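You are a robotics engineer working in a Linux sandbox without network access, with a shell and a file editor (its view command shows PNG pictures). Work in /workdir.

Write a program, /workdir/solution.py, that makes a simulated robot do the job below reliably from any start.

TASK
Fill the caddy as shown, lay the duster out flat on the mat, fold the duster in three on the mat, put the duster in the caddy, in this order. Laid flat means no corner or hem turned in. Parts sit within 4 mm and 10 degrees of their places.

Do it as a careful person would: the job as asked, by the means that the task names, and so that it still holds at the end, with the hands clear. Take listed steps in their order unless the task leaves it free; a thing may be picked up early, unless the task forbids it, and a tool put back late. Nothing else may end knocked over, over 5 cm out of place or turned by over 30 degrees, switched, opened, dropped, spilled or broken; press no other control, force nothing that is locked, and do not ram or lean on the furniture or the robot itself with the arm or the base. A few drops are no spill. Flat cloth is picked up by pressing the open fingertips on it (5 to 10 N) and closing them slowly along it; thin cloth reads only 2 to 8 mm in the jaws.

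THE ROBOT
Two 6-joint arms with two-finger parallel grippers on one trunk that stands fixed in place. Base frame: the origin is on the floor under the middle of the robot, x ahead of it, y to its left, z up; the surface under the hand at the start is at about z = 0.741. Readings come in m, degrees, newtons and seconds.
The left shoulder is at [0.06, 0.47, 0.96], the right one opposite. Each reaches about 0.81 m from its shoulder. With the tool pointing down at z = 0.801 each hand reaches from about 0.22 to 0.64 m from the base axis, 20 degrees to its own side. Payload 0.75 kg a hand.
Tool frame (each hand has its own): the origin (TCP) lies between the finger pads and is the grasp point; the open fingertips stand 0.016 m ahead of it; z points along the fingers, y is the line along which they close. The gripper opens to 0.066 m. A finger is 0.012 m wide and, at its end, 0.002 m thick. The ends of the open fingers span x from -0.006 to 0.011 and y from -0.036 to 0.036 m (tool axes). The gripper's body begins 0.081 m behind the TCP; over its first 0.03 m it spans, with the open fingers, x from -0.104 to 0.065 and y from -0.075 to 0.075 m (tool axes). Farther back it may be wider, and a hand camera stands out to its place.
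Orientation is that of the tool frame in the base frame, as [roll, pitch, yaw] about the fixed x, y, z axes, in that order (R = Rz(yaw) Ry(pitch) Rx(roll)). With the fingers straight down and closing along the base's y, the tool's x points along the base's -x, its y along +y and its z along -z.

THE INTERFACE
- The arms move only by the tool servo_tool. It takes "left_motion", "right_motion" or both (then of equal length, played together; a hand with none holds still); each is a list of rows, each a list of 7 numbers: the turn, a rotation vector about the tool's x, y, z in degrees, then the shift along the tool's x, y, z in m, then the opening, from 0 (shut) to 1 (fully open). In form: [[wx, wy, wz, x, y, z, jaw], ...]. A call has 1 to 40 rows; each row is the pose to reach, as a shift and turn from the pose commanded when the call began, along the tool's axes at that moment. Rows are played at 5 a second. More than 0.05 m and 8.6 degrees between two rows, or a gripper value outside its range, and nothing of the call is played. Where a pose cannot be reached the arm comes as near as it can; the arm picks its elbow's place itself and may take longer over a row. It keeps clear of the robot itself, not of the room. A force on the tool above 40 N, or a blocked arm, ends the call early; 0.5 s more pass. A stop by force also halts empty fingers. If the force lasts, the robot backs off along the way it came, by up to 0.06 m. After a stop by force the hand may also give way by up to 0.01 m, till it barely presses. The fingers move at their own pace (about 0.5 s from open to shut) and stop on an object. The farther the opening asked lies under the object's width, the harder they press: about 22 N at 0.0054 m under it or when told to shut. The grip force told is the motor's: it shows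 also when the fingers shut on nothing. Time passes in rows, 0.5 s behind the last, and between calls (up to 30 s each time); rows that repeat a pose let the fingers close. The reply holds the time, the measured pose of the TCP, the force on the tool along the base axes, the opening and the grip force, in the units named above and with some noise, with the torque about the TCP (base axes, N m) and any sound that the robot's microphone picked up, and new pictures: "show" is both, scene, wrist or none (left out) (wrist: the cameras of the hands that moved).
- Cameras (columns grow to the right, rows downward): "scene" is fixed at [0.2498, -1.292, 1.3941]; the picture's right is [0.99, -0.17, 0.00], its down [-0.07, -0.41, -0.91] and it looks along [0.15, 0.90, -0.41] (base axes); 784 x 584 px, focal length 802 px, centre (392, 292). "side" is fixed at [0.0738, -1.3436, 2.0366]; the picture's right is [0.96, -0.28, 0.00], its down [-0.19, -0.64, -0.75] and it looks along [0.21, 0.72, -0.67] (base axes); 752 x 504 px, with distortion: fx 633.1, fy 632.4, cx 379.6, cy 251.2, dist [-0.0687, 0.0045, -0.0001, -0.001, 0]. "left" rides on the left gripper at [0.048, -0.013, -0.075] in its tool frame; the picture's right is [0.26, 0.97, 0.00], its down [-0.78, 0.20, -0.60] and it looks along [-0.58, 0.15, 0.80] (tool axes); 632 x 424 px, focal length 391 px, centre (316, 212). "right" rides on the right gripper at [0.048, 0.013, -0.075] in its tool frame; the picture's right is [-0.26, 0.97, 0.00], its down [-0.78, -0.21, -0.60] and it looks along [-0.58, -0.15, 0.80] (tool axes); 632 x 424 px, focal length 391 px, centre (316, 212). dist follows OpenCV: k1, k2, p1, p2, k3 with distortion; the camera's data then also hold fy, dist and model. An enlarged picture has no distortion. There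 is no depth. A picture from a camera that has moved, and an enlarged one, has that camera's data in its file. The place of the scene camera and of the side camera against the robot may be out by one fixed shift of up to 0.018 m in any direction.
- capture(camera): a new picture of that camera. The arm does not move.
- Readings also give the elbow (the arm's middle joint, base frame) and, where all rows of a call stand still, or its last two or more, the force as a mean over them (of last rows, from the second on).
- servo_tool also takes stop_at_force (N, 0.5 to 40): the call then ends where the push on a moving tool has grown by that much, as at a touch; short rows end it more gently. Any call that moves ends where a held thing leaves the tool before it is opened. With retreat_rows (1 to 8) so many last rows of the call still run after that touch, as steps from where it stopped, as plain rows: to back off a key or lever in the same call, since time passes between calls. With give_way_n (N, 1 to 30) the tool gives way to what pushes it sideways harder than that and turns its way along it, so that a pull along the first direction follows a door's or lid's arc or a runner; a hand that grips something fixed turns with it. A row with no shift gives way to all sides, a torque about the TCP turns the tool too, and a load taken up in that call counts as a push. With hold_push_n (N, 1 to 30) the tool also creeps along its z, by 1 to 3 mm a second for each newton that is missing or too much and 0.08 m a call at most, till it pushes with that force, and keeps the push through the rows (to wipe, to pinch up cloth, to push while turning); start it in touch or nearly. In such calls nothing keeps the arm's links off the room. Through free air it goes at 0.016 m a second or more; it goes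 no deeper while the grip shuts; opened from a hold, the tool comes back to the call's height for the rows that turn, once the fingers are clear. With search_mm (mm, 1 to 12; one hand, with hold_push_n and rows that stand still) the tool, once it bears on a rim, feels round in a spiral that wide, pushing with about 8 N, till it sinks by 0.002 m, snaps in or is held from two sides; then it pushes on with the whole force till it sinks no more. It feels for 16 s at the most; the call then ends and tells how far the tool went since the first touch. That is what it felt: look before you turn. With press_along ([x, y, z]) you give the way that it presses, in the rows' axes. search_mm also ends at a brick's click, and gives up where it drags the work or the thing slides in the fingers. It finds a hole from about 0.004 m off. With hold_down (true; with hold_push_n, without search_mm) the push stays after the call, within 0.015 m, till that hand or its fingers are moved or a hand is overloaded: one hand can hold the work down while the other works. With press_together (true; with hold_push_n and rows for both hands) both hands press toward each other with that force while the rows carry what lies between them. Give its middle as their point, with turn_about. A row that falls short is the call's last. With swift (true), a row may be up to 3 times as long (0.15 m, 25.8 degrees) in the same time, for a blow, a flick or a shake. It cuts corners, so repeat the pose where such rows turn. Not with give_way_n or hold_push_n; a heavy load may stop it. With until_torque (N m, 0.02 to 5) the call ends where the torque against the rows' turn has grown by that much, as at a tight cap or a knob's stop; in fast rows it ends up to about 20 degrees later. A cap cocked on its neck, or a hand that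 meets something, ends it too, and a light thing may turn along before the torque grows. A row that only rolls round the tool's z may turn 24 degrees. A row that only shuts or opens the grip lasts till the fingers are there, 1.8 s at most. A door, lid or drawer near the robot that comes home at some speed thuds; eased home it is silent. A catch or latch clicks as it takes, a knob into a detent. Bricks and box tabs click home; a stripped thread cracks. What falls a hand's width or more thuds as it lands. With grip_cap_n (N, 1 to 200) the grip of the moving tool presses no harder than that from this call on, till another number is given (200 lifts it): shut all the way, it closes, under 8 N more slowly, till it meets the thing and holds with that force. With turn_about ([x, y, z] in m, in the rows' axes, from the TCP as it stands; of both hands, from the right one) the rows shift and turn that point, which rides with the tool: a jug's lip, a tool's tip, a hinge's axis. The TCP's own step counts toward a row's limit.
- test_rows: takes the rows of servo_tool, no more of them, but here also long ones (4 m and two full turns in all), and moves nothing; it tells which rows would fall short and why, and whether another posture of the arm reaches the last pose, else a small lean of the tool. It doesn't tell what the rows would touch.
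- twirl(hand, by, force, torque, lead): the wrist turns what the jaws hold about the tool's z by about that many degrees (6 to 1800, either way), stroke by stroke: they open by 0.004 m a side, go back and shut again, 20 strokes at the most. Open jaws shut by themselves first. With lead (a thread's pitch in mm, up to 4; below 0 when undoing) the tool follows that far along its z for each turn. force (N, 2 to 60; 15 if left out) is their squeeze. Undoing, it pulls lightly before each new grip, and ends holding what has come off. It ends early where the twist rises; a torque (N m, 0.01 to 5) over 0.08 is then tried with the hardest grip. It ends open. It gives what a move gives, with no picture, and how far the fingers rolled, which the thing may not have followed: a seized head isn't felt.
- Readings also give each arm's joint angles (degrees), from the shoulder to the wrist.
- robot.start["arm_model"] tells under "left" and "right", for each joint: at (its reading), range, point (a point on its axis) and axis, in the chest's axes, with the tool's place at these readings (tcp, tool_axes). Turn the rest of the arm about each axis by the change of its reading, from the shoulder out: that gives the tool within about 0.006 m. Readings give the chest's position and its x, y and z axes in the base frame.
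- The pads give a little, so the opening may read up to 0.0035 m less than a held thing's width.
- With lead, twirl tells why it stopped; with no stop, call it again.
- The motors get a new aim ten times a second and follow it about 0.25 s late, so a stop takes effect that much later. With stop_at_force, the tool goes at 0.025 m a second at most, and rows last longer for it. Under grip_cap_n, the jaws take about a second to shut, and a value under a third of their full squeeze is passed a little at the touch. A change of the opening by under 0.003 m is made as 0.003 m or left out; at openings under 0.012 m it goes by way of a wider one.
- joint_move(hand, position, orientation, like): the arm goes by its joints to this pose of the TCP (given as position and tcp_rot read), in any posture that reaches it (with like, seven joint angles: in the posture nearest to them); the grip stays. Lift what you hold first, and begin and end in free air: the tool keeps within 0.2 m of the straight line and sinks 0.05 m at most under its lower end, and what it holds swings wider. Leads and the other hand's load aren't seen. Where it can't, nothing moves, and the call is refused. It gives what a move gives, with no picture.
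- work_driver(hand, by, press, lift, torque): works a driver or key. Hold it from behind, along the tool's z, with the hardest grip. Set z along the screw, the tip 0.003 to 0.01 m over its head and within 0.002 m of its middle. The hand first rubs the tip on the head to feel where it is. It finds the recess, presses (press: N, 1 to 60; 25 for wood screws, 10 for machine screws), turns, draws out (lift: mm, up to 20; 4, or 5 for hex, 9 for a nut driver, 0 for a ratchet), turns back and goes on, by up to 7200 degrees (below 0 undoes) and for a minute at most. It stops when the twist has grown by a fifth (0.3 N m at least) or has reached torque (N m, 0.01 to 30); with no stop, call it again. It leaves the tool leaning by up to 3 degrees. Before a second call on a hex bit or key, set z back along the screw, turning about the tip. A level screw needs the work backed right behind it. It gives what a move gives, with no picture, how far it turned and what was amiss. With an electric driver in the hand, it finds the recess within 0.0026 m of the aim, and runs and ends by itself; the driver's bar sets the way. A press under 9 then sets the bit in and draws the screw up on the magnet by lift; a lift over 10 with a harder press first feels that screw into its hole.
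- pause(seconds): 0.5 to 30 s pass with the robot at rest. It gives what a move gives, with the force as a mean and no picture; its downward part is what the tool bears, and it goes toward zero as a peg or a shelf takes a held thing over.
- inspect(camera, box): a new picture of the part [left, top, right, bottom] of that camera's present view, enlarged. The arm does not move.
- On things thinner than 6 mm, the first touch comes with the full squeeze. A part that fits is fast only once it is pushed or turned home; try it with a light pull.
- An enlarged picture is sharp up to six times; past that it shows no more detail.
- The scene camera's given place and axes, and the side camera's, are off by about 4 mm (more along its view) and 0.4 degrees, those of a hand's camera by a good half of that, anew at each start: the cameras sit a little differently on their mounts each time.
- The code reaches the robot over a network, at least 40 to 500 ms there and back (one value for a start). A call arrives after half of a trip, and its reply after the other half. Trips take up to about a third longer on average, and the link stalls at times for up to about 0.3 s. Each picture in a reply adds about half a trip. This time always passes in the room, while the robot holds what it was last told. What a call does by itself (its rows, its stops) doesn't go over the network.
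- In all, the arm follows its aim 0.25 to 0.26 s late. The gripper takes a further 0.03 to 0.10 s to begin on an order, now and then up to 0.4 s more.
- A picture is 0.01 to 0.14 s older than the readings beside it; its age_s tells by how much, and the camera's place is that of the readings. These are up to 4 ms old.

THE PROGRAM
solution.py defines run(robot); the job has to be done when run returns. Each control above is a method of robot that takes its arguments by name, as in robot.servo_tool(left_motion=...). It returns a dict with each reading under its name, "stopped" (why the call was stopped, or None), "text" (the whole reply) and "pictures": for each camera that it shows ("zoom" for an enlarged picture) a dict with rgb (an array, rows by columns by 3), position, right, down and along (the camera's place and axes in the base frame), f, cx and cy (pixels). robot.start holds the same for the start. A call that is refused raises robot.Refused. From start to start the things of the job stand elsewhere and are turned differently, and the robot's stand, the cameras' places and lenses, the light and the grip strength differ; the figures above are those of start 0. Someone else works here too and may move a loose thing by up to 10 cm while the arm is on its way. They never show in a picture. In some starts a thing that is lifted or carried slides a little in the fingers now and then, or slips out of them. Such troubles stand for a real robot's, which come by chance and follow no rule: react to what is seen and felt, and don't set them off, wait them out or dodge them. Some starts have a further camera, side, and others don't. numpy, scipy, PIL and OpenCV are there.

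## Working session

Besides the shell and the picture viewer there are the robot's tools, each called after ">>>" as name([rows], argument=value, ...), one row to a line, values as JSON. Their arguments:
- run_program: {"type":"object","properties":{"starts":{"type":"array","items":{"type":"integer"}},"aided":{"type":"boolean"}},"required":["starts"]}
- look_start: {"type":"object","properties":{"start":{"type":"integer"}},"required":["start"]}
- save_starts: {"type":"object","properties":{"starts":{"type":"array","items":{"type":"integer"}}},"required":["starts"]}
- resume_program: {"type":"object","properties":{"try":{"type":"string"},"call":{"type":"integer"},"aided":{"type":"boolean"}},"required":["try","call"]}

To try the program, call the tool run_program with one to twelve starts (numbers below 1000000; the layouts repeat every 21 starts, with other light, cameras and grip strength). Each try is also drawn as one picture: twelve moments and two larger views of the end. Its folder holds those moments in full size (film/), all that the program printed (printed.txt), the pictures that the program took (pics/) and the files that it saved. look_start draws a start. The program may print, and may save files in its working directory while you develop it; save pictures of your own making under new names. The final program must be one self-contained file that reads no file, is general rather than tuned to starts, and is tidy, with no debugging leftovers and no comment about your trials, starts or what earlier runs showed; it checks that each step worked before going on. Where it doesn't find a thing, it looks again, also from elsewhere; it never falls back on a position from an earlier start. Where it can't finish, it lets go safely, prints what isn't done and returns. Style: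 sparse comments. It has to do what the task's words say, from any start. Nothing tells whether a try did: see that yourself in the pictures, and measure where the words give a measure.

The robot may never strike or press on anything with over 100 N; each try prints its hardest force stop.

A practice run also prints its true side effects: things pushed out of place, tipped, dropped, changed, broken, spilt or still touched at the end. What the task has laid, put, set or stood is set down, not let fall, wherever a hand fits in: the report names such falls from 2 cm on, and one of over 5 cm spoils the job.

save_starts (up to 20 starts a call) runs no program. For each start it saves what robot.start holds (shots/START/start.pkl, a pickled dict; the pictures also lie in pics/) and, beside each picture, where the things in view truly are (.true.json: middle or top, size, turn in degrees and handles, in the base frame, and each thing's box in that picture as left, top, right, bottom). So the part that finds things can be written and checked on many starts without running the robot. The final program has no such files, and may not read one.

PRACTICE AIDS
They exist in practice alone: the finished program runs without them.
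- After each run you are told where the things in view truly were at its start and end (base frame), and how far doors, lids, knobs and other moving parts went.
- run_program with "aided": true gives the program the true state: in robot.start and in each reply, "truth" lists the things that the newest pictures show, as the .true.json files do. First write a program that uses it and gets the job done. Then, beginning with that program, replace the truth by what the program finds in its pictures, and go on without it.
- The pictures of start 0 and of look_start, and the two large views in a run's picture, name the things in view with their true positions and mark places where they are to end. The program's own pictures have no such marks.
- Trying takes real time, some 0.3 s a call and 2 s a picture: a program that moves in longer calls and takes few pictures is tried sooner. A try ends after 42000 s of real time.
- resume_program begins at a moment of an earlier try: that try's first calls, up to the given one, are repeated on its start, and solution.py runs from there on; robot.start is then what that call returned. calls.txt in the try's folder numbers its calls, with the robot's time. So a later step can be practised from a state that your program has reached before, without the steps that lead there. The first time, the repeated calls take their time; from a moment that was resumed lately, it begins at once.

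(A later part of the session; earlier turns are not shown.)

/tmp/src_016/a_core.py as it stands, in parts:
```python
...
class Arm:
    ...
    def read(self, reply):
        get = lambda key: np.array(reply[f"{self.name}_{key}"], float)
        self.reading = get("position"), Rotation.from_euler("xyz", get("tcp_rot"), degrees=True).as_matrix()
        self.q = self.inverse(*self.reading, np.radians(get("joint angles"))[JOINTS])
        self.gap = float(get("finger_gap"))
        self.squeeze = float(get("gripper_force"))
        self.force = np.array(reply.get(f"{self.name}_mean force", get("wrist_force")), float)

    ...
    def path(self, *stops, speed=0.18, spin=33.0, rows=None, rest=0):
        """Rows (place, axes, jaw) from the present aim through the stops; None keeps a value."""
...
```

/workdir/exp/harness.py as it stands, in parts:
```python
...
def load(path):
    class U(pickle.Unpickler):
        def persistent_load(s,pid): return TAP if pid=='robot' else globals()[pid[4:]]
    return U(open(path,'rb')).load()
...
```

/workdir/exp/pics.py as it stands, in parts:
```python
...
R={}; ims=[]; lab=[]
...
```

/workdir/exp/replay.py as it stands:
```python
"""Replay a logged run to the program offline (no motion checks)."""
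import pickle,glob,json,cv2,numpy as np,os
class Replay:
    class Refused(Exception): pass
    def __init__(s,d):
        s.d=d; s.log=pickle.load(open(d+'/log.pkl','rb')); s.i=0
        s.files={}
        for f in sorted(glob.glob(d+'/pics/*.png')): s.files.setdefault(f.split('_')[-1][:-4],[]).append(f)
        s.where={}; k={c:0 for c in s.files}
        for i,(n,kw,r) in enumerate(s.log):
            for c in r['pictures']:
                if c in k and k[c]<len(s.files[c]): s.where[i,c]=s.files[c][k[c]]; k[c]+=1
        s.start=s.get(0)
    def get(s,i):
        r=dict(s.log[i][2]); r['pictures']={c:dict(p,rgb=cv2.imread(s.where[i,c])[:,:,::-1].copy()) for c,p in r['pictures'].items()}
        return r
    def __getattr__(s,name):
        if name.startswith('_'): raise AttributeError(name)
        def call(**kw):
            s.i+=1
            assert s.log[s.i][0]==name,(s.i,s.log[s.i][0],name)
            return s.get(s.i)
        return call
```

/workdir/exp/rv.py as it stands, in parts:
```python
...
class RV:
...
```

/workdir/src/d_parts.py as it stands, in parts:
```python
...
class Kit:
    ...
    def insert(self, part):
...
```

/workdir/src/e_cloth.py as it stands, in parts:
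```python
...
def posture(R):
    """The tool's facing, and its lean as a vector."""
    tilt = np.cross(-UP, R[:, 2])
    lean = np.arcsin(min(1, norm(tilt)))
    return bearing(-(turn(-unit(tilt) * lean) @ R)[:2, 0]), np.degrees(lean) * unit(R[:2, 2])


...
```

```bash
cd /workdir && cat exp/harness.py exp/parts1.py exp/e13.py exp/pics.py exp/tries.py exp/mock.py exp/rv.py; sed -n 1,79p exp/e10.py; ls runs | tail -40 | tr '\n' ' '
```

```text
import re, pickle, time, os, sys, traceback
np.set_printoptions(precision=4, suppress=True, linewidth=170)
class Tap:
    def __init__(s, robot):
        s._r=robot; s.start=robot.start; s.Refused=robot.Refused; s.log=[]; s.t0=time.time(); s.last=robot.start; s.truth=robot.start.get('truth',[]); s.time=robot.start.get('time',0)
        s.log.append(('start',{},s.strip(robot.start)))
    def strip(s,r):
        e={k:v for k,v in r.items() if k!='pictures'}
        e['pictures']={c:{a:b for a,b in p.items() if a!='rgb'} for c,p in r.get('pictures',{}).items()}; e['wall']=time.time()-s.t0
        return e
    def __getattr__(s,name):
        f=getattr(s._r,name)
        def call(**kw):
            r=f(**kw); s.log.append((name,kw,s.strip(r))); s.truth=r.get('truth',s.truth)
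            if 'time' in r: s.last=r; s.time=r['time']
            if r.get('stopped'): say('STOPPED',r['stopped'][:150])
            return r
        return call
    @property
    def n(s): return len(s.log)-1
TAP=None
START=int((os.getcwd().split('start')[-1] or '0').split('_')[0]) if 'start' in os.getcwd() else 0
def truth(name,key=None):
    for t in TAP.truth:
        if t['name']==name and (key is None or key in t): return t
def say(*a):
    with open('notes.txt','a') as f: print(f'[{TAP.n} t={TAP.time:.0f}]',re.sub(r'\s+',' ',re.sub(r'np\.(float|int)(64|32)|array','',' '.join(map(str,a)))).replace('( ','(').replace('[ ','['),file=f)
def show(arm,t=''):
    p,R=arm.pose; a,A=arm.aim
    say(t,arm.name,'p',p,'err',((p-a)*1e3).round(1),np.degrees(turn_of(R@A.T)).round(1),'F',arm.force.round(1),'gap',arm.gap,arm.squeeze)
def dump(obj,name):
    import io
    class P(pickle.Pickler):
        def persistent_id(s,o):
            if o is TAP: return 'robot'
            if isinstance(o,type) and o.__module__==__name__: return 'cls:'+o.__name__
            return None
        def reducer_override(s,o):
            if type(o).__module__==__name__ and not isinstance(o,type) and hasattr(o,'__dict__') and not callable(o):
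                return (object.__new__,(type(o),),o.__dict__)
            return NotImplemented
    with open(f'ck_{name}_{TAP.n}.pkl','wb') as f: P(f).dump(obj)
    say('checkpoint',name)
def load(path):
    class U(pickle.Unpickler):
        def persistent_load(s,pid): return TAP if pid=='robot' else globals()[pid[4:]]
    return U(open(path,'rb')).load()
def run(robot):
    global TAP
    TAP=Tap(robot)
    try: main(TAP)
    except Exception: say('CRASH',traceback.format_exc()[-900:]); print('crash')
    finally:
        say('end'); pickle.dump(TAP.log,open('log.pkl','wb'))
TRUE_NAMES={'oil bottle':'small oil bottle','dark stick':'dark filler stick','pale stick':'pale filler stick','cork block':'cork rubbing block','beeswax tin':'beeswax tin'}
def true_error(part,place,mat):
    t=truth(TRUE_NAMES[part.name]); m=[x for x in TAP.start.get('truth',[]) if x['name']=='mat']
    if t is None or place is None or not m: return ''
    return 'TRUE',((place[:2]-t['centre'][:2]-mat[:2]+m[0]['top'][:2])*1e3).round(),'z',round((place[2]-t['foot_top_z'][0])*1e3),t['foot_top_z'][0],'tilt',t['tilt'],'' if part.round else round(wrap(place[3]-t['yaw'],180),1)
EXTRA=1
def injected(kit,attempt):
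    if attempt: return np.zeros(3)
    x,y=[(2.5,0),(-2.5,0),(0,2.5),(0,-2.5),(2,2),(-2,-2)][(START+len(kit.seated))%6]; say('inject',x,y)
    return at(planar(kit.caddy[3])@[x/1e3,y/1e3],0)
def duster(t=''):
    d=truth('duster')
    if d: say(t,'duster',d['own_corners'],d['lies_open'],d['top_z'])
ZOOM=[None]
def snap(rig,t=''):
    rig.look('side' if 'side' in rig.fixed else 'scene',ZOOM[0]); duster(t)
def set_zoom(rig,mat):
    n='side' if 'side' in rig.fixed else 'scene'; v=rig.view(n,rig.robot.start['pictures'][n])
    uv=v.project([at(mat[:2]+[sx*0.22,sy],z) for sx in(-1,1) for sy in(-0.5,0.2) for z in(0.74,1.0)])
    lo,hi=np.maximum(uv.min(0),0),np.minimum(uv.max(0),np.array(v.rgb.shape[1::-1])-1); ZOOM[0]=np.r_[lo,hi]
def main(robot):
    V=dict(h1=-0.01,h2=0.008,over=0.012 if START%2 else 0.006,end=0.005,force=3,snap=1)
    V['scoop']=[(0.035,0.045,0,12),(0.035,0.045,8,10),(0.045,0.055,8,10),(0.035,0.045,15,8),(0.025,0.035,10,10),(0.05,0.06,14,10)][START%6]
    rig=Rig(robot); mat,seen=survey_bench(rig); kit=Kit(rig,mat,seen); D=Duster(rig,kit); dump((rig,kit),'survey'); L,R=rig.arms; set_zoom(rig,mat)
    say('gauge',mat[:2]-truth('mat')['top'][:2],V)
    try: kit.fill()
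    except Failed as e: say('FAILED',e); kit.recover()
    kit.note_caddy(gaze(rig,{R:(kit.caddy[:2]+[0,0.03],(0.16,0.08))},0.78),kit.caddy[:2],(0.1,0.1)); dump((rig,kit),'filled')
    stage=0
    for k in range(7):
        try:
            if stage==0: D.fetch(D.see(mat[:2]+[0.08,0.3],(0.16,0.15),[L])); stage=1
            if stage==1: D.spread(D.see(D.middle+[0.01,0.05],(0.17,0.19))); stage=2
            o=D.see(D.middle,(0.16,0.165))
            if o.area<0.93*SIDE**2: D.spread(o); continue
            dump((rig,kit),'flat'); D.fold(o,V); break
        except Mishap as e:
            say('MISHAP',e); rig.play({a:a.path((None,None,1.0),(at(a.aim[0],max(a.aim[0][2],0.86)),)) for a in rig.arms})
    o=D.see(np.array([0.49,D.middle[1]]),(0.08,0.165)); snap(rig,'folded'); dump((rig,kit),'folded')
    tray=D.stow(o,V); Outline(gaze(rig,{R:(tray,(0.17,0.08))}),tray,(0.2,0.12)); duster('end')
"""pics.py out cols width crop(l,t,r,b|-) run:callidx[:cam] ..."""
import sys; sys.path.insert(0,'/workdir/exp')
from replay import *; from tools import montage
R={}; ims=[]; lab=[]
for a in sys.argv[5:]:
    run,idx=a.split(':'); r=R.get(run) or R.setdefault(run,Replay('runs/'+run.replace('_','_start')))
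    for i in idx.split(','):
        f=[v for k,v in r.where.items() if k[0]==int(i)][0]; im=cv2.imread(f)
        if sys.argv[4]!='-': l,t,rr,b=map(int,sys.argv[4].split(',')); im=im[t:b,l:rr]
        ims.append(im); lab.append(f'{run}:{i}')
montage(ims,sys.argv[1],int(sys.argv[2]),int(sys.argv[3]),lab)
import sys,glob,re
for d in sorted(glob.glob(f'runs/{sys.argv[1]}_start*'),key=lambda d:int(d.split('start')[1])):
    out=[]; inj=''; cur=None
    for l in open(d+'/notes.txt'):
        w=l.split()
        if 'inject' in l: inj=f'[{w[3]},{w[4]}]'
        if ' offset ' in l and 'fit' in l:
            m=re.search(r'fit (\S+) \[(.*?)\]',l); out.append(f'| {m[1]}:{m[2].split()[0]}')
        if 'TRY' in l:
            m=re.search(r"TRY (.{6}) (\S+) (IN|OUT) (\S+)",l); t=re.search(r"'tilt', (\d+)",l)
            out.append(f"{m[1][:3]}{inj}{'+' if m[3]=='IN' else '-'}{len(re.findall(r' s[0-9]',l))}s"+(f'({t[1]}°)' if t and int(t[1])>3 else '')); inj=''
    print(d.split('start')[1],' '.join(out))
"""Kinematic stand-in with a painter's renderer: mock.py run START"""
import sys,os,pickle,numpy as np,importlib.util,cv2,gc,time
sys.path.insert(0,'/workdir/exp'); from replay import Replay
from scipy.spatial.transform import Rotation as Rot
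N=['small oil bottle','dark filler stick','pale filler stick','cork rubbing block','beeswax tin']
COL=dict(amber=(105,58,22),grey=(66,67,69),dark=(60,42,33),tan=(170,135,88),lid=(60,119,90))
class Mock:
    class Refused(Exception): pass
    def __init__(s,d,M):
        s.R=Replay(d); s.start=s.R.start; s.n=18; s.M=M; s.last=s.start; s.pics=dict(s.start['pictures']); s.rig=None; s.shots=0
        s.arms={k:M.Arm(k,s.start) for k in('left','right')}; s.T={}
        for l in s.R.log[:19]:
            for t in l[2].get('truth',[]): s.T[t['name']+('/top' if 'top' in t else '')]=t
        s.mat=np.array(s.T['mat/top']['top']); s.held={}; s.drops=0; s.calls=0
        s.parts={p:[np.r_[s.T[n]['centre'][:2],0.74],M.turn(np.radians(s.T[n]['yaw'])*M.UP)] for p,n in zip(M.PARTS,N)}
        s.caddy=np.r_[s.T['caddy']['centre'][:2],0.77,s.T['caddy']['yaw']+90]; s.cloth=np.array(s.T['duster']['own_corners']); s.cloth[:,2]=0.747
    def render(s,name):
        M=s.M; a=s.arms[name]; p,R=a.reading; C=R@a.eye[1]
        pic=dict(s.pics[name],position=p+R@a.eye[0],right=C[:,0],down=C[:,1],along=C[:,2]); v=s.rig.view(name,pic)
        im=np.full((424,632,3),(182,173,151),np.uint8)
        def fill(P,c):
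            P=P[((P-v.c)@v.C[:,2])>0.01]
            if len(P)>2: cv2.fillConvexPoly(im,cv2.convexHull(np.clip(v.project(P)*8,-1e5,1e5).round().astype(np.int32)),c,cv2.LINE_AA,3)
        dense=lambda P:np.vstack([np.linspace(a,b,12) for a,b in zip(P,np.roll(P,1,0))])
        fill(dense(M.slab(M.MAT_HALF,0.743,centre=s.mat[:2])),(80,105,85)); fill(dense(M.placed(M.slab(M.CADDY_HALF,0),s.caddy)),(198,143,98))
        fill(dense(M.placed(M.slab(M.TRAY_HALF,0,centre=M.TRAY),s.caddy)),(130,90,58))
        for q in M.PARTS: fill(M.placed(M.drum(q.width/2,0,centre=q.socket) if q.round else M.slab(q.half[::-1],0,centre=q.socket),s.caddy),(80,52,33))
        fill(dense(s.cloth),(199,172,60))
        for q,(c,A) in sorted(s.parts.items(),key=lambda x:-np.linalg.norm(x[1][0]-v.c)):
            for P,m in q.pieces:
                W=P@A.T+c
                if c[2]<0.76 and np.linalg.norm(c[:2]-M.placed(M.at(q.socket,0),s.caddy)[:2])<0.005: W[:,2]=np.maximum(W[:,2],0.77)
                fill(W,COL[m[0]])
        for side in(1,-1): fill(v.tool[0]+(M.FINGER*[0.85,0.9,1]+[0,v.gap/2+0.001,-0.001])*[1,side,1]@v.tool[1].T,(25,25,25))
        s.shots+=1; cv2.imwrite(f'{s.shots:03d}.jpg',im[:,:,::-1])
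        return dict(pic,rgb=np.clip(im/s.rig.gain[name],0,255).astype(np.uint8))
    def __getattr__(s,name):
        M=s.M
        def call(**kw):
            if s.R.i<s.n:
                r=getattr(s.R,name)(**kw); s.pics.update(r['pictures'])
                if 'time' in r:
                    s.last=r
                    for a in s.arms.values(): a.read(r)
                return r
            s.rig=s.rig or [o for o in gc.get_objects() if isinstance(o,M.Rig)][0]; s.calls+=1
            r=dict(s.last,stopped=None,pictures={}); dt=0.8
            if name=='inspect': return dict(r,pictures={'zoom':s.pics[kw['camera']]})
            if name=='capture': return dict(r,pictures={kw['camera']:s.render(kw['camera']) if kw['camera'] in s.arms else s.pics[kw['camera']]})
            released=[]
            for k,a in s.arms.items():
                rows=kw.get(k+'_motion'); b=getattr(s.rig,k)
                if rows:
                    assert len(rows)<=40 and np.isfinite(rows).all(); dt=0.8+0.2*len(rows)
                    p0,R0=b.told; q=a.q
                    for y in rows: q=a.inverse(p0+R0@y[3:6],R0@M.turn(np.radians(y[:3])),q)
                    if not 'search_mm' in kw: q=sys._getframe(2).f_locals['plans'][b][sys._getframe(2).f_locals['first']:][:40][-1][2] if 'plans' in sys._getframe(2).f_locals else sys._getframe(1).f_locals['plans'][b][sys._getframe(1).f_locals['first']:][:40][-1][2]
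                    assert (q>a.limits[:,0]).all() and (q<a.limits[:,1]).all(),('limits',k,np.degrees(q))
                    p,R=a.forward(q); P,A=a.forward(q+b.offset); gap=y[6]*0.066; h=s.held.get(k)
                    if h and gap>h[3]+0.003:
                        released.append(s.held.pop(k)); h=None
                    if not h and gap<0.005 and a.gap>0.01:
                        for part,(c,B) in s.parts.items():
                            l=B.T@(P+A@M.PAD-c)
                            if np.linalg.norm(l[:2])<0.013 and 0<l[2]<part.height+0.005: h=s.held[k]=(part,A.T@(c-P),A.T@B,np.ptp(part.solid@B.T@A[:,1]) if not part.round else part.width)
                        if not h and P[2]<0.775: h=s.held[k]=('cloth',0,0,0.002)
                    if h:
                        gap=max(gap,h[3])
                        if h[0]!='cloth': s.parts[h[0]]=[P+A@h[1],A@h[2]]
                    r[k+'_position']=p; r[k+'_tcp_rot']=Rot.from_matrix(R).as_euler('xyz',degrees=True); r[k+'_joint angles']=np.insert(np.degrees(q),2,0)
                    r[k+'_finger_gap']=gap; r[k+'_gripper_force']=25*(y[6]<0.01); r[k+'_wrist_force']=r[k+'_mean force']=[0,0,13]; a.read(r)
            if any(h[0]=='cloth' for h in released):
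                s.drops+=1; x0=s.mat[0]-0.165; y=max(0,s.mat[1]-0.065); box=lambda xa,xb,ya,yb:np.array([[xa,yb,.747],[xa,ya,.747],[xb,ya,.747],[xb,yb,.747]])
                P=s.rig.right.aim[0]
                s.cloth=box(x0+.07,x0+.33,y-.09,y+.17) if s.drops==1 else M.placed(M.slab((0.14,0.047),-0.02,centre=M.TRAY),s.caddy) if P[1]<-0.25 else box(.44,.535,y-.14,y+.14) if P[0]>0.42 else box(x0,x0+.28,y-.14,y+.14)
            r['time']=s.last['time']+dt; s.last=r; return r
        return call
if __name__=='__main__':
    d=os.path.abspath(sys.argv[1]); t='/tmp/mock/x_start'+(sys.argv[2] if len(sys.argv)>2 else d.split('start')[-1]); os.system(f'rm -rf {t}; mkdir -p {t}'); os.chdir(t); open('notes.txt','w')
    spec=importlib.util.spec_from_file_location('solution','/workdir/solution.py'); M=importlib.util.module_from_spec(spec); sys.modules['solution']=M; spec.loader.exec_module(M)
    t0=time.time(); m=Mock(d,M); M.run(m); print(''.join(open('notes.txt').readlines()[-2:])[-800:],'calls',m.calls,'shots',m.shots,'sim',round(m.last['time']),'cpu',round(time.time()-t0))
"""Recorded views with the run's calibration."""
import sys,glob,pickle,importlib.util,numpy as np,cv2,os
sys.path.insert(0,'/workdir/exp'); from replay import Replay; from tools import montage
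spec=importlib.util.spec_from_file_location('solution','/workdir/solution.py'); M=importlib.util.module_from_spec(spec); sys.modules['solution']=M; spec.loader.exec_module(M)
M.say=lambda *a:None
class T: start={}; truth=[]
M.TAP=T
class RV:
    def __init__(s,run):
        s.d='/workdir/runs/'+run.replace('_','_start'); s.R=Replay(s.d); o=M.load(glob.glob(s.d+'/ck_survey*')[0]); s.rig,s.kit=o[:2]
        s.gauge=np.r_[s.kit.mat[:2]-[t for l in s.R.log[:19] for t in l[2].get('truth',[]) if t['name']=='mat' and 'top' in t][0]['top'][:2],0] if 'truth' in s.R.log[0][2] else np.zeros(3)
    def shots(s,cam=None): return [k[0] for k in s.R.where if k[0]>18 and (cam is None or k[1]==cam)]
    def view(s,i):
        j=i
        while 'left_position' not in s.R.log[j][2]: j-=1
        for a in s.rig.arms: a.read(s.R.log[j][2])
        (c,p),=s.R.get(i)['pictures'].items()
        return s.rig.view(s.R.log[i][1]['camera'],p)
    def sight(s,i): return M.Sight(s.view(i))
    def truth(s,i,name,key=None):
        for j in range(i,-1,-1):
            for t in s.R.log[j][2].get('truth',[]):
                if t['name']==name and (key is None or key in t): return t
def bgr(v): return np.ascontiguousarray(np.clip(v.rgb,0,255).astype(np.uint8)[:,:,::-1])
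def dots(im,v,P,c=(0,0,255),r=1):
    for u in v.project(P): cv2.circle(im,tuple(np.clip(u*8,-1e5,1e5).round().astype(int)),r*8,c,-1,cv2.LINE_AA,3)
Z=MAT_TOP+0.002
def inw(P,k): return unit(unit(P[k-1]-P[k])+unit(P[(k+1)%4]-P[k]))
def nip(rig,S,w,force=10,z=Z,shift={}):
    todo=dict(S)
    for attempt in range(3):
        push=press(rig,todo,w,force=force,z=z,over=0.035); J=list(np.linspace(w,0.016,3)[1:]/OPENING)+[0.0,0.0]
        D={a:at(shift.get(a,[0,0]),0) for a in todo}
        rig.play({a:[(a.aim[0]+D[a]*(1-x*OPENING/w),a.aim[1],x) for x in J] for a in todo},push=push)
        for _ in range(2):
            if all(a.squeeze>2 and a.gap<0.009 for a in todo) and not rig.stopped: break
            rig.play({a:[a.aim+(0.0,)] for a in todo},push=push)
        g=[(a.gap,a.squeeze) for a in todo]
        for _ in range(2):
            if rig.play({a:a.path((held(at(tip_of(a),z+0.012),a.aim[1])[0],None,0.0),speed=0.03) for a in todo},touch=True): break
        say('nip',g,[(a.gap,a.squeeze) for a in todo])
        todo={a:(s[0]+0.5*np.array(shift.get(a,[0,0])),s[1]) for a,s in todo.items() if a.gap<0.0006}
        if not todo: return
        lift(rig,todo,0.02); force+=4; w=min(0.06,w+0.005)
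    raise Failed('no pinch')
def put(rig,arms,w,out={},z=Z,push=5,up=0.05):
    P={a:held(at(tip_of(a),z),a.aim[1])[0] for a in arms}; F={a:push for a in arms}
    rig.play({a:a.path((P[a],),speed=0.06) for a in arms},push=F)
    O={a:at(out.get(a,[0,0]),0) for a in arms}
    rig.play({a:a.path((P[a]+0.5*O[a],None,w/OPENING),rows=3)+[(P[a]+t*O[a],a.aim[1],w/OPENING) for t in(0.67,0.83,1.0)] for a in arms},push=F)
    lift(rig,arms,up)
def stroke(rig,ways,force=3,w=0.016):
    push=press(rig,{a:(v[0],best_facing(a,v[1] if norm(v[1]-a.shoulder[:2])>norm(v[0]-a.shoulder[:2]) else v[0],a.facing(v[0]))) for a,v in ways.items()},w,force,over=0.03,also={a:[at(v[1],Z)] for a,v in ways.items()})
    rig.play({a:a.path(held(at(v[1],Z),a.aim[1]),rows=4) for a,v in ways.items()},push=push)
    say('slid',[(a.force.round(0),((a.pose[0]-a.aim[0])*1e3).round(0)) for a in ways])
    rig.play({a:a.path((a.aim[0]+0.012*UP,),speed=0.03) for a in ways},touch=True); lift(rig,list(ways),0.03)
def main(robot):
    S,SH,YAW,OUT={1:(1,1,90,0.03),2:(2,1,0,0.03),6:(3,0,45,0.03),22:(2,0,90,0.03),15:(1,0,-45,0.03),23:(3,1,90,0.015),
                  19:(1,1,90,0.03),40:(2,1,0,0.03),61:(3,0,45,0.015),82:(1,0,0,0.015)}[START]
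    rig=Rig(robot); sv=survey_bench(rig); L,Rr=rig.arms; m=sv.mat; set_zoom(rig,m)
    shift=m[:2]-np.array(truth('mat')['top'][:2]); tray=truth('caddy','top') or [t for t in robot.start['truth'] if t['name']=='caddy' and 'top' in t][0]
    now=lambda t:np.array(duster(t)['own_corners'])[:,:2]+shift
    def corners(t):
        overview(rig,mid,[Rr]); return now(t)
    x0=m[0]-MAT_HALF[0]+0.02; yc=max(0,m[1]-0.065); mid=np.array([x0+0.14,yc])
    T=mid+0.14*np.array([[-1,1],[-1,-1],[1,-1],[1,1]]); w=0.036; A=0.027
    def scoop(K,z=Z):
        G={a:C[k]+(A-w/2)*inw(C,k) for a,k in K.items()}
        nip(rig,{a:(G[a],best_facing(a,G[a],bearing(inw(C,k))+90)) for a,k in K.items()},w,z=z,shift={a:SH*0.4*w*inw(C,k) for a,k in K.items()})
    snap(rig); C=now('start')
    rig.move(Rr,([0.3,-0.35,1.0],tool(0)))
    scoop({L:1},Z-0.002)
    goal=np.array([x0+0.09,yc-0.08]); flat=truth('duster')['lies_open']>0.9
    carry(rig,{L:[at(tip_of(L)+[0.03*flat,-0.08,0],Z+0.012),at(goal,Z+0.012)]},{L:-55},step=0.03,level=True)
    put(rig,[L],0.025,{L:0.025*heading(-125)})
    C=corners('dragged')
    def lay(hang):
        scoop({L:0,Rr:1}); e=A*0.707; y={a:yc+a.side*(0.14-e-0.002) for a in rig.arms}; xa,xb=x0+0.35,x0+e+0.005
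        F={a:a.side*45 for a in rig.arms}; F={a:posture(a.aim[1])[0]+wrap(F[a]-posture(a.aim[1])[0],180) for a in F}
        if hang:
            c=(tip_of(L)+tip_of(Rr))/2
            carry(rig,{a:[at([0.6*c[0]+0.4*xa,y[a]],0.93),at([xa,y[a]],Z+0.29)] for a in rig.arms},F,step=0.03); snap(rig,'hung')
            carry(rig,{a:[at([xa-0.04,y[a]],Z+0.245),at([xb+0.08,y[a]],Z+0.03),at([xb,y[a]],Z+0.012)] for a in rig.arms},step=0.025,level=True)
        else: carry(rig,{a:[at([xb,y[a]],Z+0.012)] for a in rig.arms},F,step=0.015,level=True)
        duster('down'); put(rig,rig.arms,0.025,{a:-0.025*inw(T,k) for a,k in((L,0),(Rr,1))})
    lay(truth('duster')['lies_open']<0.85); C=corners('laid')
    def rub(i,j,along):
        global_C=now('rub'); W={}
        for a,k,o in((L,i,j),(Rr,j,i)):
            p=global_C[k]+0.035*inw(global_C,k); W[a]=p,p+(0.025*unit(global_C[k]-global_C[o]) if along else -0.03*inw(global_C,k))
        try: stroke(rig,W)
        except Failed as e: say('FAILED',e)
    for i,j,al in {1:[(3,2,0),(0,1,0)],2:[(3,0,1),(1,2,1),(3,2,1),(0,1,1)],3:[(0,2,0),(3,1,0)]}[S]: rub(i,j,al)
    C=corners('smoothed'); dump((rig,sv),'flat')
    n=unit(C[0]+C[1]-C[2]-C[3]); side=norm(C[0]+C[1]-C[2]-C[3])/2; e=np.array([n[1],-n[0]]); e*=np.sign(e[1])
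    for far in(True,False):
        K={L:3,Rr:2} if far else {L:0,Rr:1}; v=n if far else -n
        scoop(K); ins=A*0.707; Lp=side/3-0.003-ins; sg=1 if far else -1
        G={a:C[k]+ins*v-a.side*e*(ins+0.001) for a,k in K.items()}; F={a:posture(a.aim[1])[0]-a.side*sg*YAW for a in K}
        try: carry(rig,{k:[at(g+v*u*Lp,Z+h) for u,h in((0.3,0.45*Lp),(1.0,0.85*Lp),(1.6,0.45*Lp),(1.95,0.018))] for k,g in G.items()},F,step=0.012,level=True)
        except Failed as x:
            say('FAILED',x); carry(rig,{k:[at(g+v*u*Lp,Z+h) for u,h in((0.3,0.45*Lp),(1.0,0.85*Lp),(1.6,0.45*Lp),(1.95,0.018))] for k,g in G.items()},step=0.012,level=True)
        put(rig,rig.arms,0.022,{a:OUT*unit(v+a.side*e) for a in K},z=Z+(0.004 if far else 0.007),push=0); C2=corners('folded')
        if far: C[:2]=C2[:2]
    rig.look('right',[190,70,440,330]); dump((rig,sv),'folded')
014_start40 014_start6 014_start61 014_start82 015_start1 015_start13 015_start16 015_start17 015_start19 015_start2 015_start20 015_start21 015_start3 015_start4 015_start40 015_start6 016_start0 016_start1 016_start10 016_start13 016_start16 016_start19 016_start22 016_start25 016_start34 016_start36 016_start37 016_start39 017_start42 017_start43 017_start44 017_start45 017_start46 017_start47 017_start48 017_start49 017_start50 017_start51 017_start58 017_start59 
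```

View /workdir/start0/pics/000_scene.png

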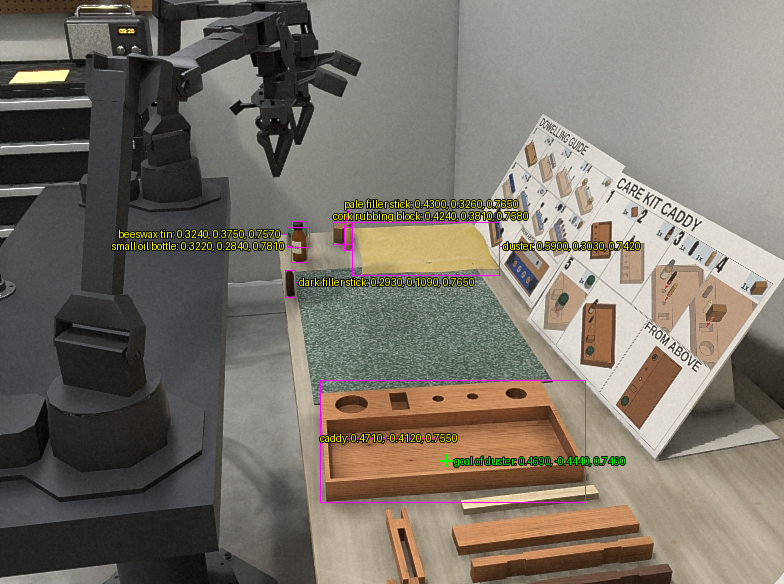

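```bash
cd /workdir && ls runs/017_start43 && cat runs/017_start43/notes.txt | tail -42 | cut -c1-260; ls shots | wc -l; python3 - <<'E'
import json,glob
for f in sorted(glob.glob('shots/*/pics/*scene*.true.json'))[:1]:
    d=json.load(open(f)); 
    for t in (d if isinstance(d,list) else d.get('things',d)): print(str(t)[:330])
E
```

```text
calls.txt
ck_filled_447.pkl
ck_flat_480.pkl
ck_folded_504.pkl
ck_survey_18.pkl
film
film.png
log.pkl
notes.txt
pics
printed.txt
solution.py
[455 t=563] pinch [(0.001, 24.5)]
[456 t=566] carried [(0.001, ([-11., 18., 2.]))]
[459 t=571] view left -11.7
[459 t=571] view right -22.5
[462 t=574] see 0.872 1.0 [0.2758 0.2754] [([0.372, -0.098]), ([0.587, -0.031]), ([0.538, 0.24 ]), ([0.279, 0.155])]
[462 t=574]  duster [[0.275, 0.157, 0.749], [0.371, -0.097, 0.755], [0.59, -0.028, 0.744], [0.534, 0.245, 0.747]] 0.9 0.767
[464 t=578] corner [0.2793 0.1554] -26 [(([-0., 0.]), -22)]
[465 t=578] corner [0.3724 -0.0977] 69 [(([0.001, -0.005]), 75)]
[472 t=588] pinch [(0.0016, 21.0), (0.0014, 22.3)]
[473 t=592] carried [(0.0016, ([-15., 8., -5.])), (0.0014, ([-20., -11., -8.]))]
[474 t=596] carried [(0.0016, ([8., -8., -7.])), (0.0014, ([7., 10., -7.]))]
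[477 t=600] view left -4.6
[477 t=600] view right -12.0
[480 t=604] see 0.969 1.0 [0.2847 0.282 ] [([0.282, -0.133]), ([0.555, -0.136]), ([0.557, 0.137]), ([0.284, 0.135])]
[480 t=604]  duster [[0.28, 0.136, 0.75], [0.28, -0.133, 0.754], [0.557, -0.135, 0.744], [0.555, 0.142, 0.747]] 1.0 0.754
[480 t=604] checkpoint flat
[482 t=608] corner [0.2835 0.1348] -45 [(([-0.001, -0. ]), -38)]
[483 t=608] corner [0.2823 -0.1334] 42 [(([-0.003, 0.001]), 35)]
[489 t=622] pinch [(0.0016, 23.7), (0.0014, 23.5)]
[490 t=622] pinched duster [[0.284, 0.126, 0.772], [0.285, -0.122, 0.775], [0.54, -0.131, 0.744], [0.534, 0.149, 0.746]] 0.98 0.775
[491 t=624] carried [(0.0016, ([2., -2., -8.])), (0.0014, ([2., 3., -8.]))]
[492 t=624] pulled duster [[0.269, 0.118, 0.776], [0.274, -0.117, 0.777], [0.537, -0.125, 0.744], [0.523, 0.154, 0.746]] 1.0 0.777
[493 t=628] carried [(0.0016, ([-14., 11., -1.])), (0.0014, ([-13., -10., -0.]))]
[494 t=628] top duster [[0.47, 0.12, 0.915], [0.475, -0.114, 0.915], [0.537, -0.125, 0.744], [0.523, 0.154, 0.746]] 0.37 0.915
[495 t=630] carried [(0.0016, ([-16., 10., 1.])), (0.0014, ([-15., -9., 1.]))]
[496 t=630] out duster [[0.543, 0.122, 0.845], [0.547, -0.115, 0.846], [0.537, -0.125, 0.744], [0.523, 0.154, 0.744]] 0.45 0.846
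[497 t=633] carried [(0.0016, ([4., -2., 4.])), (0.0014, ([3., 2., 4.]))]
[500 t=638] view left 2.0
[500 t=638] view right 2.0
[503 t=641] see 0.353 1.0 [0.295 0.105] [([0.45 , -0.131]), ([0.543, -0.138]), ([0.543, 0.155]), ([0.453, 0.143])]
[503 t=641]  duster [[0.449, 0.131, 0.753], [0.461, -0.125, 0.754], [0.533, -0.126, 0.744], [0.523, 0.154, 0.744]] 0.37 0.761
[504 t=641] folded duster [[0.449, 0.131, 0.753], [0.461, -0.125, 0.754], [0.533, -0.126, 0.744], [0.523, 0.154, 0.744]] 0.37 0.761
[504 t=641] checkpoint folded
[509 t=652] pinch [(0.002, 24.2)]
[511 t=656] carried [(0.002, ([4., 4., -2.]))]
[512 t=656] hung duster [[0.393, -0.099, 0.86], [0.408, -0.113, 1.125], [0.502, -0.151, 1.024], [0.394, -0.128, 0.803]] 0.11 1.125
[513 t=663] carried [(0.002, ([-11., -1., -4.]))]
[514 t=663] above duster [[0.469, -0.341, 0.8], [0.51, -0.381, 1.066], [0.565, -0.453, 0.969], [0.458, -0.373, 0.747]] 0.12 1.066
[515 t=670] carried [(0.002, ([2., -0., 5.]))]
[518 t=674] view right 3.6
[520 t=678] end duster [[0.517, -0.346, 0.759], [0.261, -0.396, 0.769], [0.291, -0.471, 0.747], [0.456, -0.352, 0.746]] 0.34 0.778
[520 t=678] end
40
{'name': 'caddy', 'centre': [0.471, -0.412, 0.755], 'size': [0.204, 0.326, 0.03], 'yaw': -93.0, 'tilt': 0, 'foot_top_z': [0.74, 0.77], 'box': [320, 380, 585, 502]}
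{'name': 'beeswax tin', 'centre': [0.324, 0.375, 0.757], 'size': [0.046, 0.046, 0.034], 'yaw': -14.0, 'tilt': 0, 'foot_top_z': [0.74, 0.774], 'box': [287, 227, 309, 247]}
{'name': 'cork rubbing block', 'centre': [0.424, 0.381, 0.758], 'size': [0.044, 0.024, 0.036], 'yaw': 55.0, 'tilt': 0, 'foot_top_z': [0.74, 0.776], 'box': [333, 222, 352, 244]}
{'name': 'pale filler stick', 'centre': [0.43, 0.326, 0.765], 'size': [0.016, 0.016, 0.05], 'yaw': -123.0, 'tilt': 0, 'foot_top_z': [0.74, 0.79], 'box': [344, 227, 352, 250]}
{'name': 'dark filler stick', 'centre': [0.293, 0.109, 0.765], 'size': [0.016, 0.016, 0.05], 'yaw': 13.0, 'tilt': 0, 'foot_top_z': [0.74, 0.79], 'box': [285, 270, 295, 297]}
{'name': 'small oil bottle', 'centre': [0.322, 0.284, 0.781], 'size': [0.03, 0.03, 0.083], 'yaw': -58.0, 'tilt': 0, 'foot_top_z': [0.74, 0.823], 'box': [291, 221, 307, 262]}
{'name': 'duster', 'centre': [0.59, 0.303, 0.742], 'corners': [[0.44, 0.173, 0.744], [0.722, 0.158, 0.741], [0.733, 0.436, 0.743], [0.45, 0.453, 0.74]], 'top_z': 0.756, 'own_corners': [[0.45, 0.453, 0.74], [0.44, 0.173, 0.744], [0.722, 0.158, 0.741], [0.733, 0.436, 0.743]], 'lies_open': 1.0, 'box': [352, 222, 499, 275]}
{'name': 'mat', 'top': [0.49, -0.035, 0.743], 'size': [0.49, 0.36], 'yaw': -90.0}
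{'name': 'caddy', 'top': [0.469, -0.444, 0.746], 'size': [0.126, 0.312], 'yaw': -93.0}
```

```bash
cd /workdir && python3 exp/pics.py /tmp/m.png 3 520 - 017_43:504,510,512,514,520,502 && grep -l . runs/017_start51/notes.txt && grep -n -A30 'checkpoint filled' runs/017_start51/notes.txt | cut -c1-200
```

```text
runs/017_start51/notes.txt
137:[361 t=421] checkpoint filled
138-[361 t=421] view left -3.0
139-[363 t=424] see 0.402 0.77 [0.2271 0.2177] [([0.462, 0.258]), ([0.625, 0.472]), ([0.415, 0.474])]
140-[363 t=424]  duster [[0.413, 0.481, 0.741], [0.462, 0.26, 0.746], [0.633, 0.311, 0.742], [0.626, 0.48, 0.742]] 0.51 0.786
141-[365 t=427] MISHAP the duster is not where it was
142-[366 t=428] view left -3.0
143-[368 t=431] see 0.426 0.81 [0.2273 0.2175] [([0.461, 0.258]), ([0.626, 0.471]), ([0.414, 0.475])]
144-[368 t=431]  duster [[0.413, 0.481, 0.741], [0.462, 0.26, 0.746], [0.633, 0.311, 0.742], [0.626, 0.48, 0.742]] 0.51 0.786
145-[370 t=434] MISHAP the duster is not where it was
146-[371 t=435] view left -3.0
147-[373 t=438] see 0.427 0.81 [0.2269 0.2167] [([0.462, 0.257]), ([0.625, 0.47 ]), ([0.414, 0.474])]
148-[373 t=438]  duster [[0.413, 0.481, 0.741], [0.462, 0.26, 0.746], [0.633, 0.311, 0.742], [0.626, 0.48, 0.742]] 0.51 0.786
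149-[375 t=441] corner [0.4618 0.2575] 61 [(([0.001, 0.001]), 61)]
150-[383 t=451] pinch [(0.0, 16.4)]
151-[386 t=453] corner [0.4625 0.2581] 61 [(([0. , 0.001]), 59)]
152-[394 t=464] pinch [(0.0, 17.0)]
153-[397 t=466] corner [0.4627 0.2591] 60 [(([0., 0.]), 59)]
154-[405 t=476] pinch [(0.0, 16.8)]
155-[406 t=477] MISHAP the duster's corner could not be picked up
156-[407 t=478] view left -3.0
157-[409 t=481] see 0.428 0.85 [0.2366 0.1951] [([0.461, 0.258]), ([0.629, 0.305]), ([0.414, 0.474])]
158-[409 t=481]  duster [[0.413, 0.481, 0.741], [0.462, 0.26, 0.746], [0.633, 0.311, 0.742], [0.626, 0.48, 0.742]] 0.51 0.786
159-[411 t=484] corner [0.4611 0.258 ] 59 []
160-[411 t=484] MISHAP the duster's corner is not where it was
161-[412 t=485] view left -3.0
162-[414 t=488] see 0.434 0.86 [0.236 0.1987] [([0.46 , 0.259]), ([0.629, 0.304]), ([0.635, 0.36 ]), ([0.414, 0.473])]
163-[414 t=488]  duster [[0.413, 0.481, 0.741], [0.462, 0.26, 0.746], [0.633, 0.311, 0.742], [0.626, 0.48, 0.742]] 0.51 0.786
164-[416 t=491] corner [0.46 0.259] 57 []
165-[416 t=491] MISHAP the duster's corner is not where it was
166-[417 t=492] view left -3.0
167-[419 t=495] see 0.438 0.85 [0.227 0.2129] [([0.461, 0.258]), ([0.629, 0.304]), ([0.636, 0.361]), ([0.414, 0.474])]
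```

View /tmp/m.png

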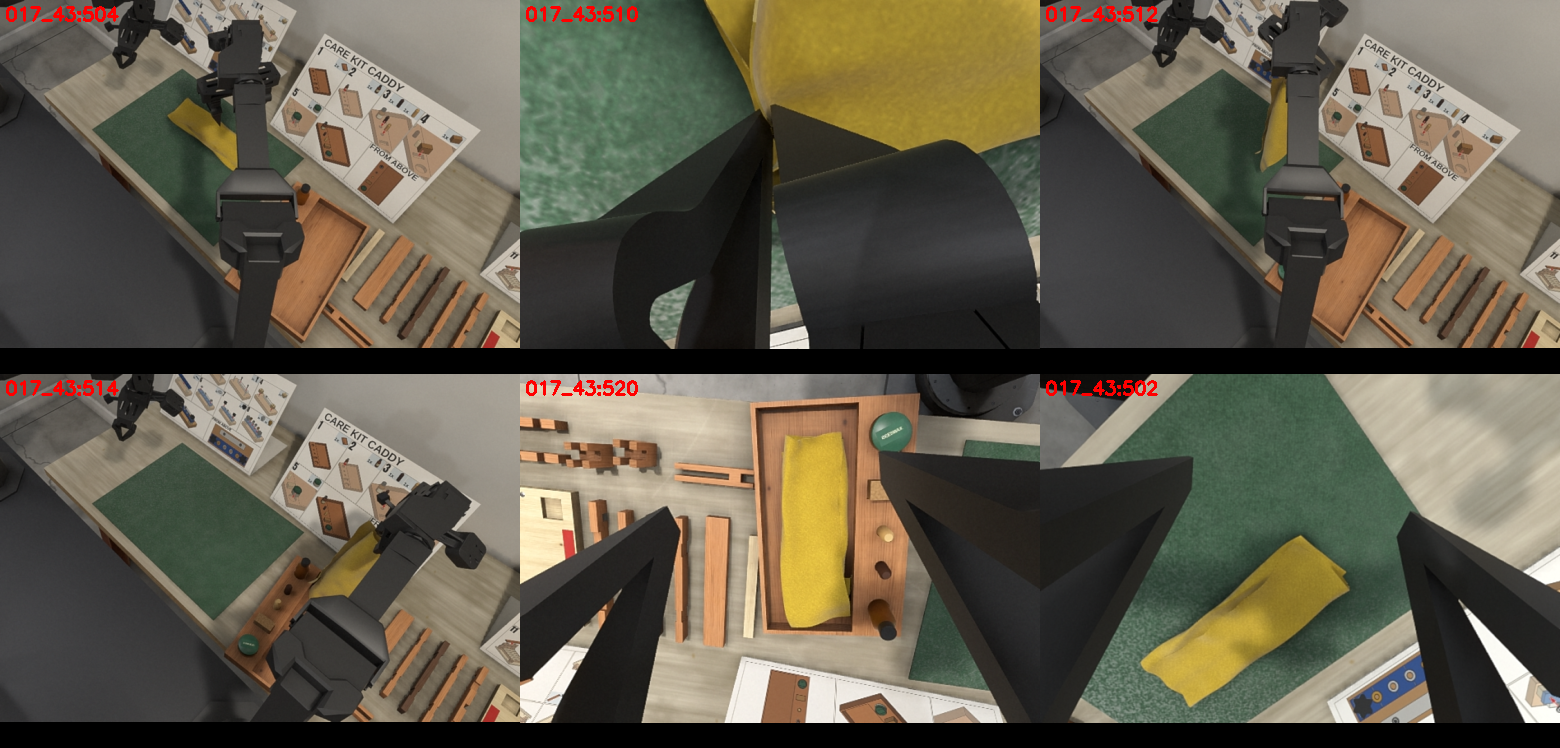

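```bash
cd /workdir && python3 exp/pics.py /tmp/m.png 3 520 - 017_51:363,365,375,386,409,411 && python3 - <<'E'
import sys; sys.path.insert(0,'exp')
from rv import *
r=RV('017_51'); L=r.rig.left
for i in range(376,385):
    n,kw,rep=r.R.log[i]
    if 'left_position' in rep:
        L.read(rep); p,R=L.pose
        print(i,len(kw.get('left_motion',[])),(p+R@M.TIP-r.gauge).round(4),np.round(M.posture(R)[0]),M.posture(R)[1].round(1),'ytilt',np.degrees(R[2,1]).round(1),L.force,L.gap,L.squeeze,rep['stopped'])
print(r.gauge,np.degrees(L.offset).round(1))
E
```

```text
376 6 [0.3767 0.1443 0.8124] -58.0 [-5.   3.1] ytilt -2.7 [ 2.7 -2.2  3.1] 0.036 0.1 None
377 4 [0.4737 0.2523 0.7613] -31.0 [-0.4  1. ] ytilt 0.7 [-5.1  2.3  3.2] 0.036 0.1 None
378 1 [0.4734 0.2686 0.7586] -29.0 [-0.   0.4] ytilt 0.3 [12.8 -5.8 -5.8] 0.036 0.0 None
379 5 [0.3734 0.1704 0.7767] -55.0 [-6.4  5.1] ytilt -2.4 [-6.6  7.1 -0.5] 0.036 0.1 None
380 1 [0.3729 0.1708 0.7753] -56.0 [-6.3  5.1] ytilt -2.3 [ 5.5 -5.   2.1] 0.036 0.1 None
381 1 [0.372  0.1723 0.7742] -56.0 [-6.4  5.4] ytilt -2.3 [ 2.1 -2.6  3.4] 0.036 0.0 None
382 4 [0.3694 0.1765 0.7695] -56.0 [-6.6  6.3] ytilt -2.0 [ 2.8  -1.99  3.6 ] 0.0 16.6 None
383 3 [0.3804 0.1599 0.7976] -56.0 [-5.9  4.1] ytilt -2.6 [-1.5 -0.2 -7.3] 0.0 16.4 None
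384 1 [0.3869 0.1538 0.8173] -56.0 [-5.5  3.6] ytilt -2.5 [-2.4  0.5 -6.5] 0.0 16.1 None
[-0.001  -0.0031  0.    ] [ 0.8 -0.  -0.1 -1.  -0.8  1.3]
```

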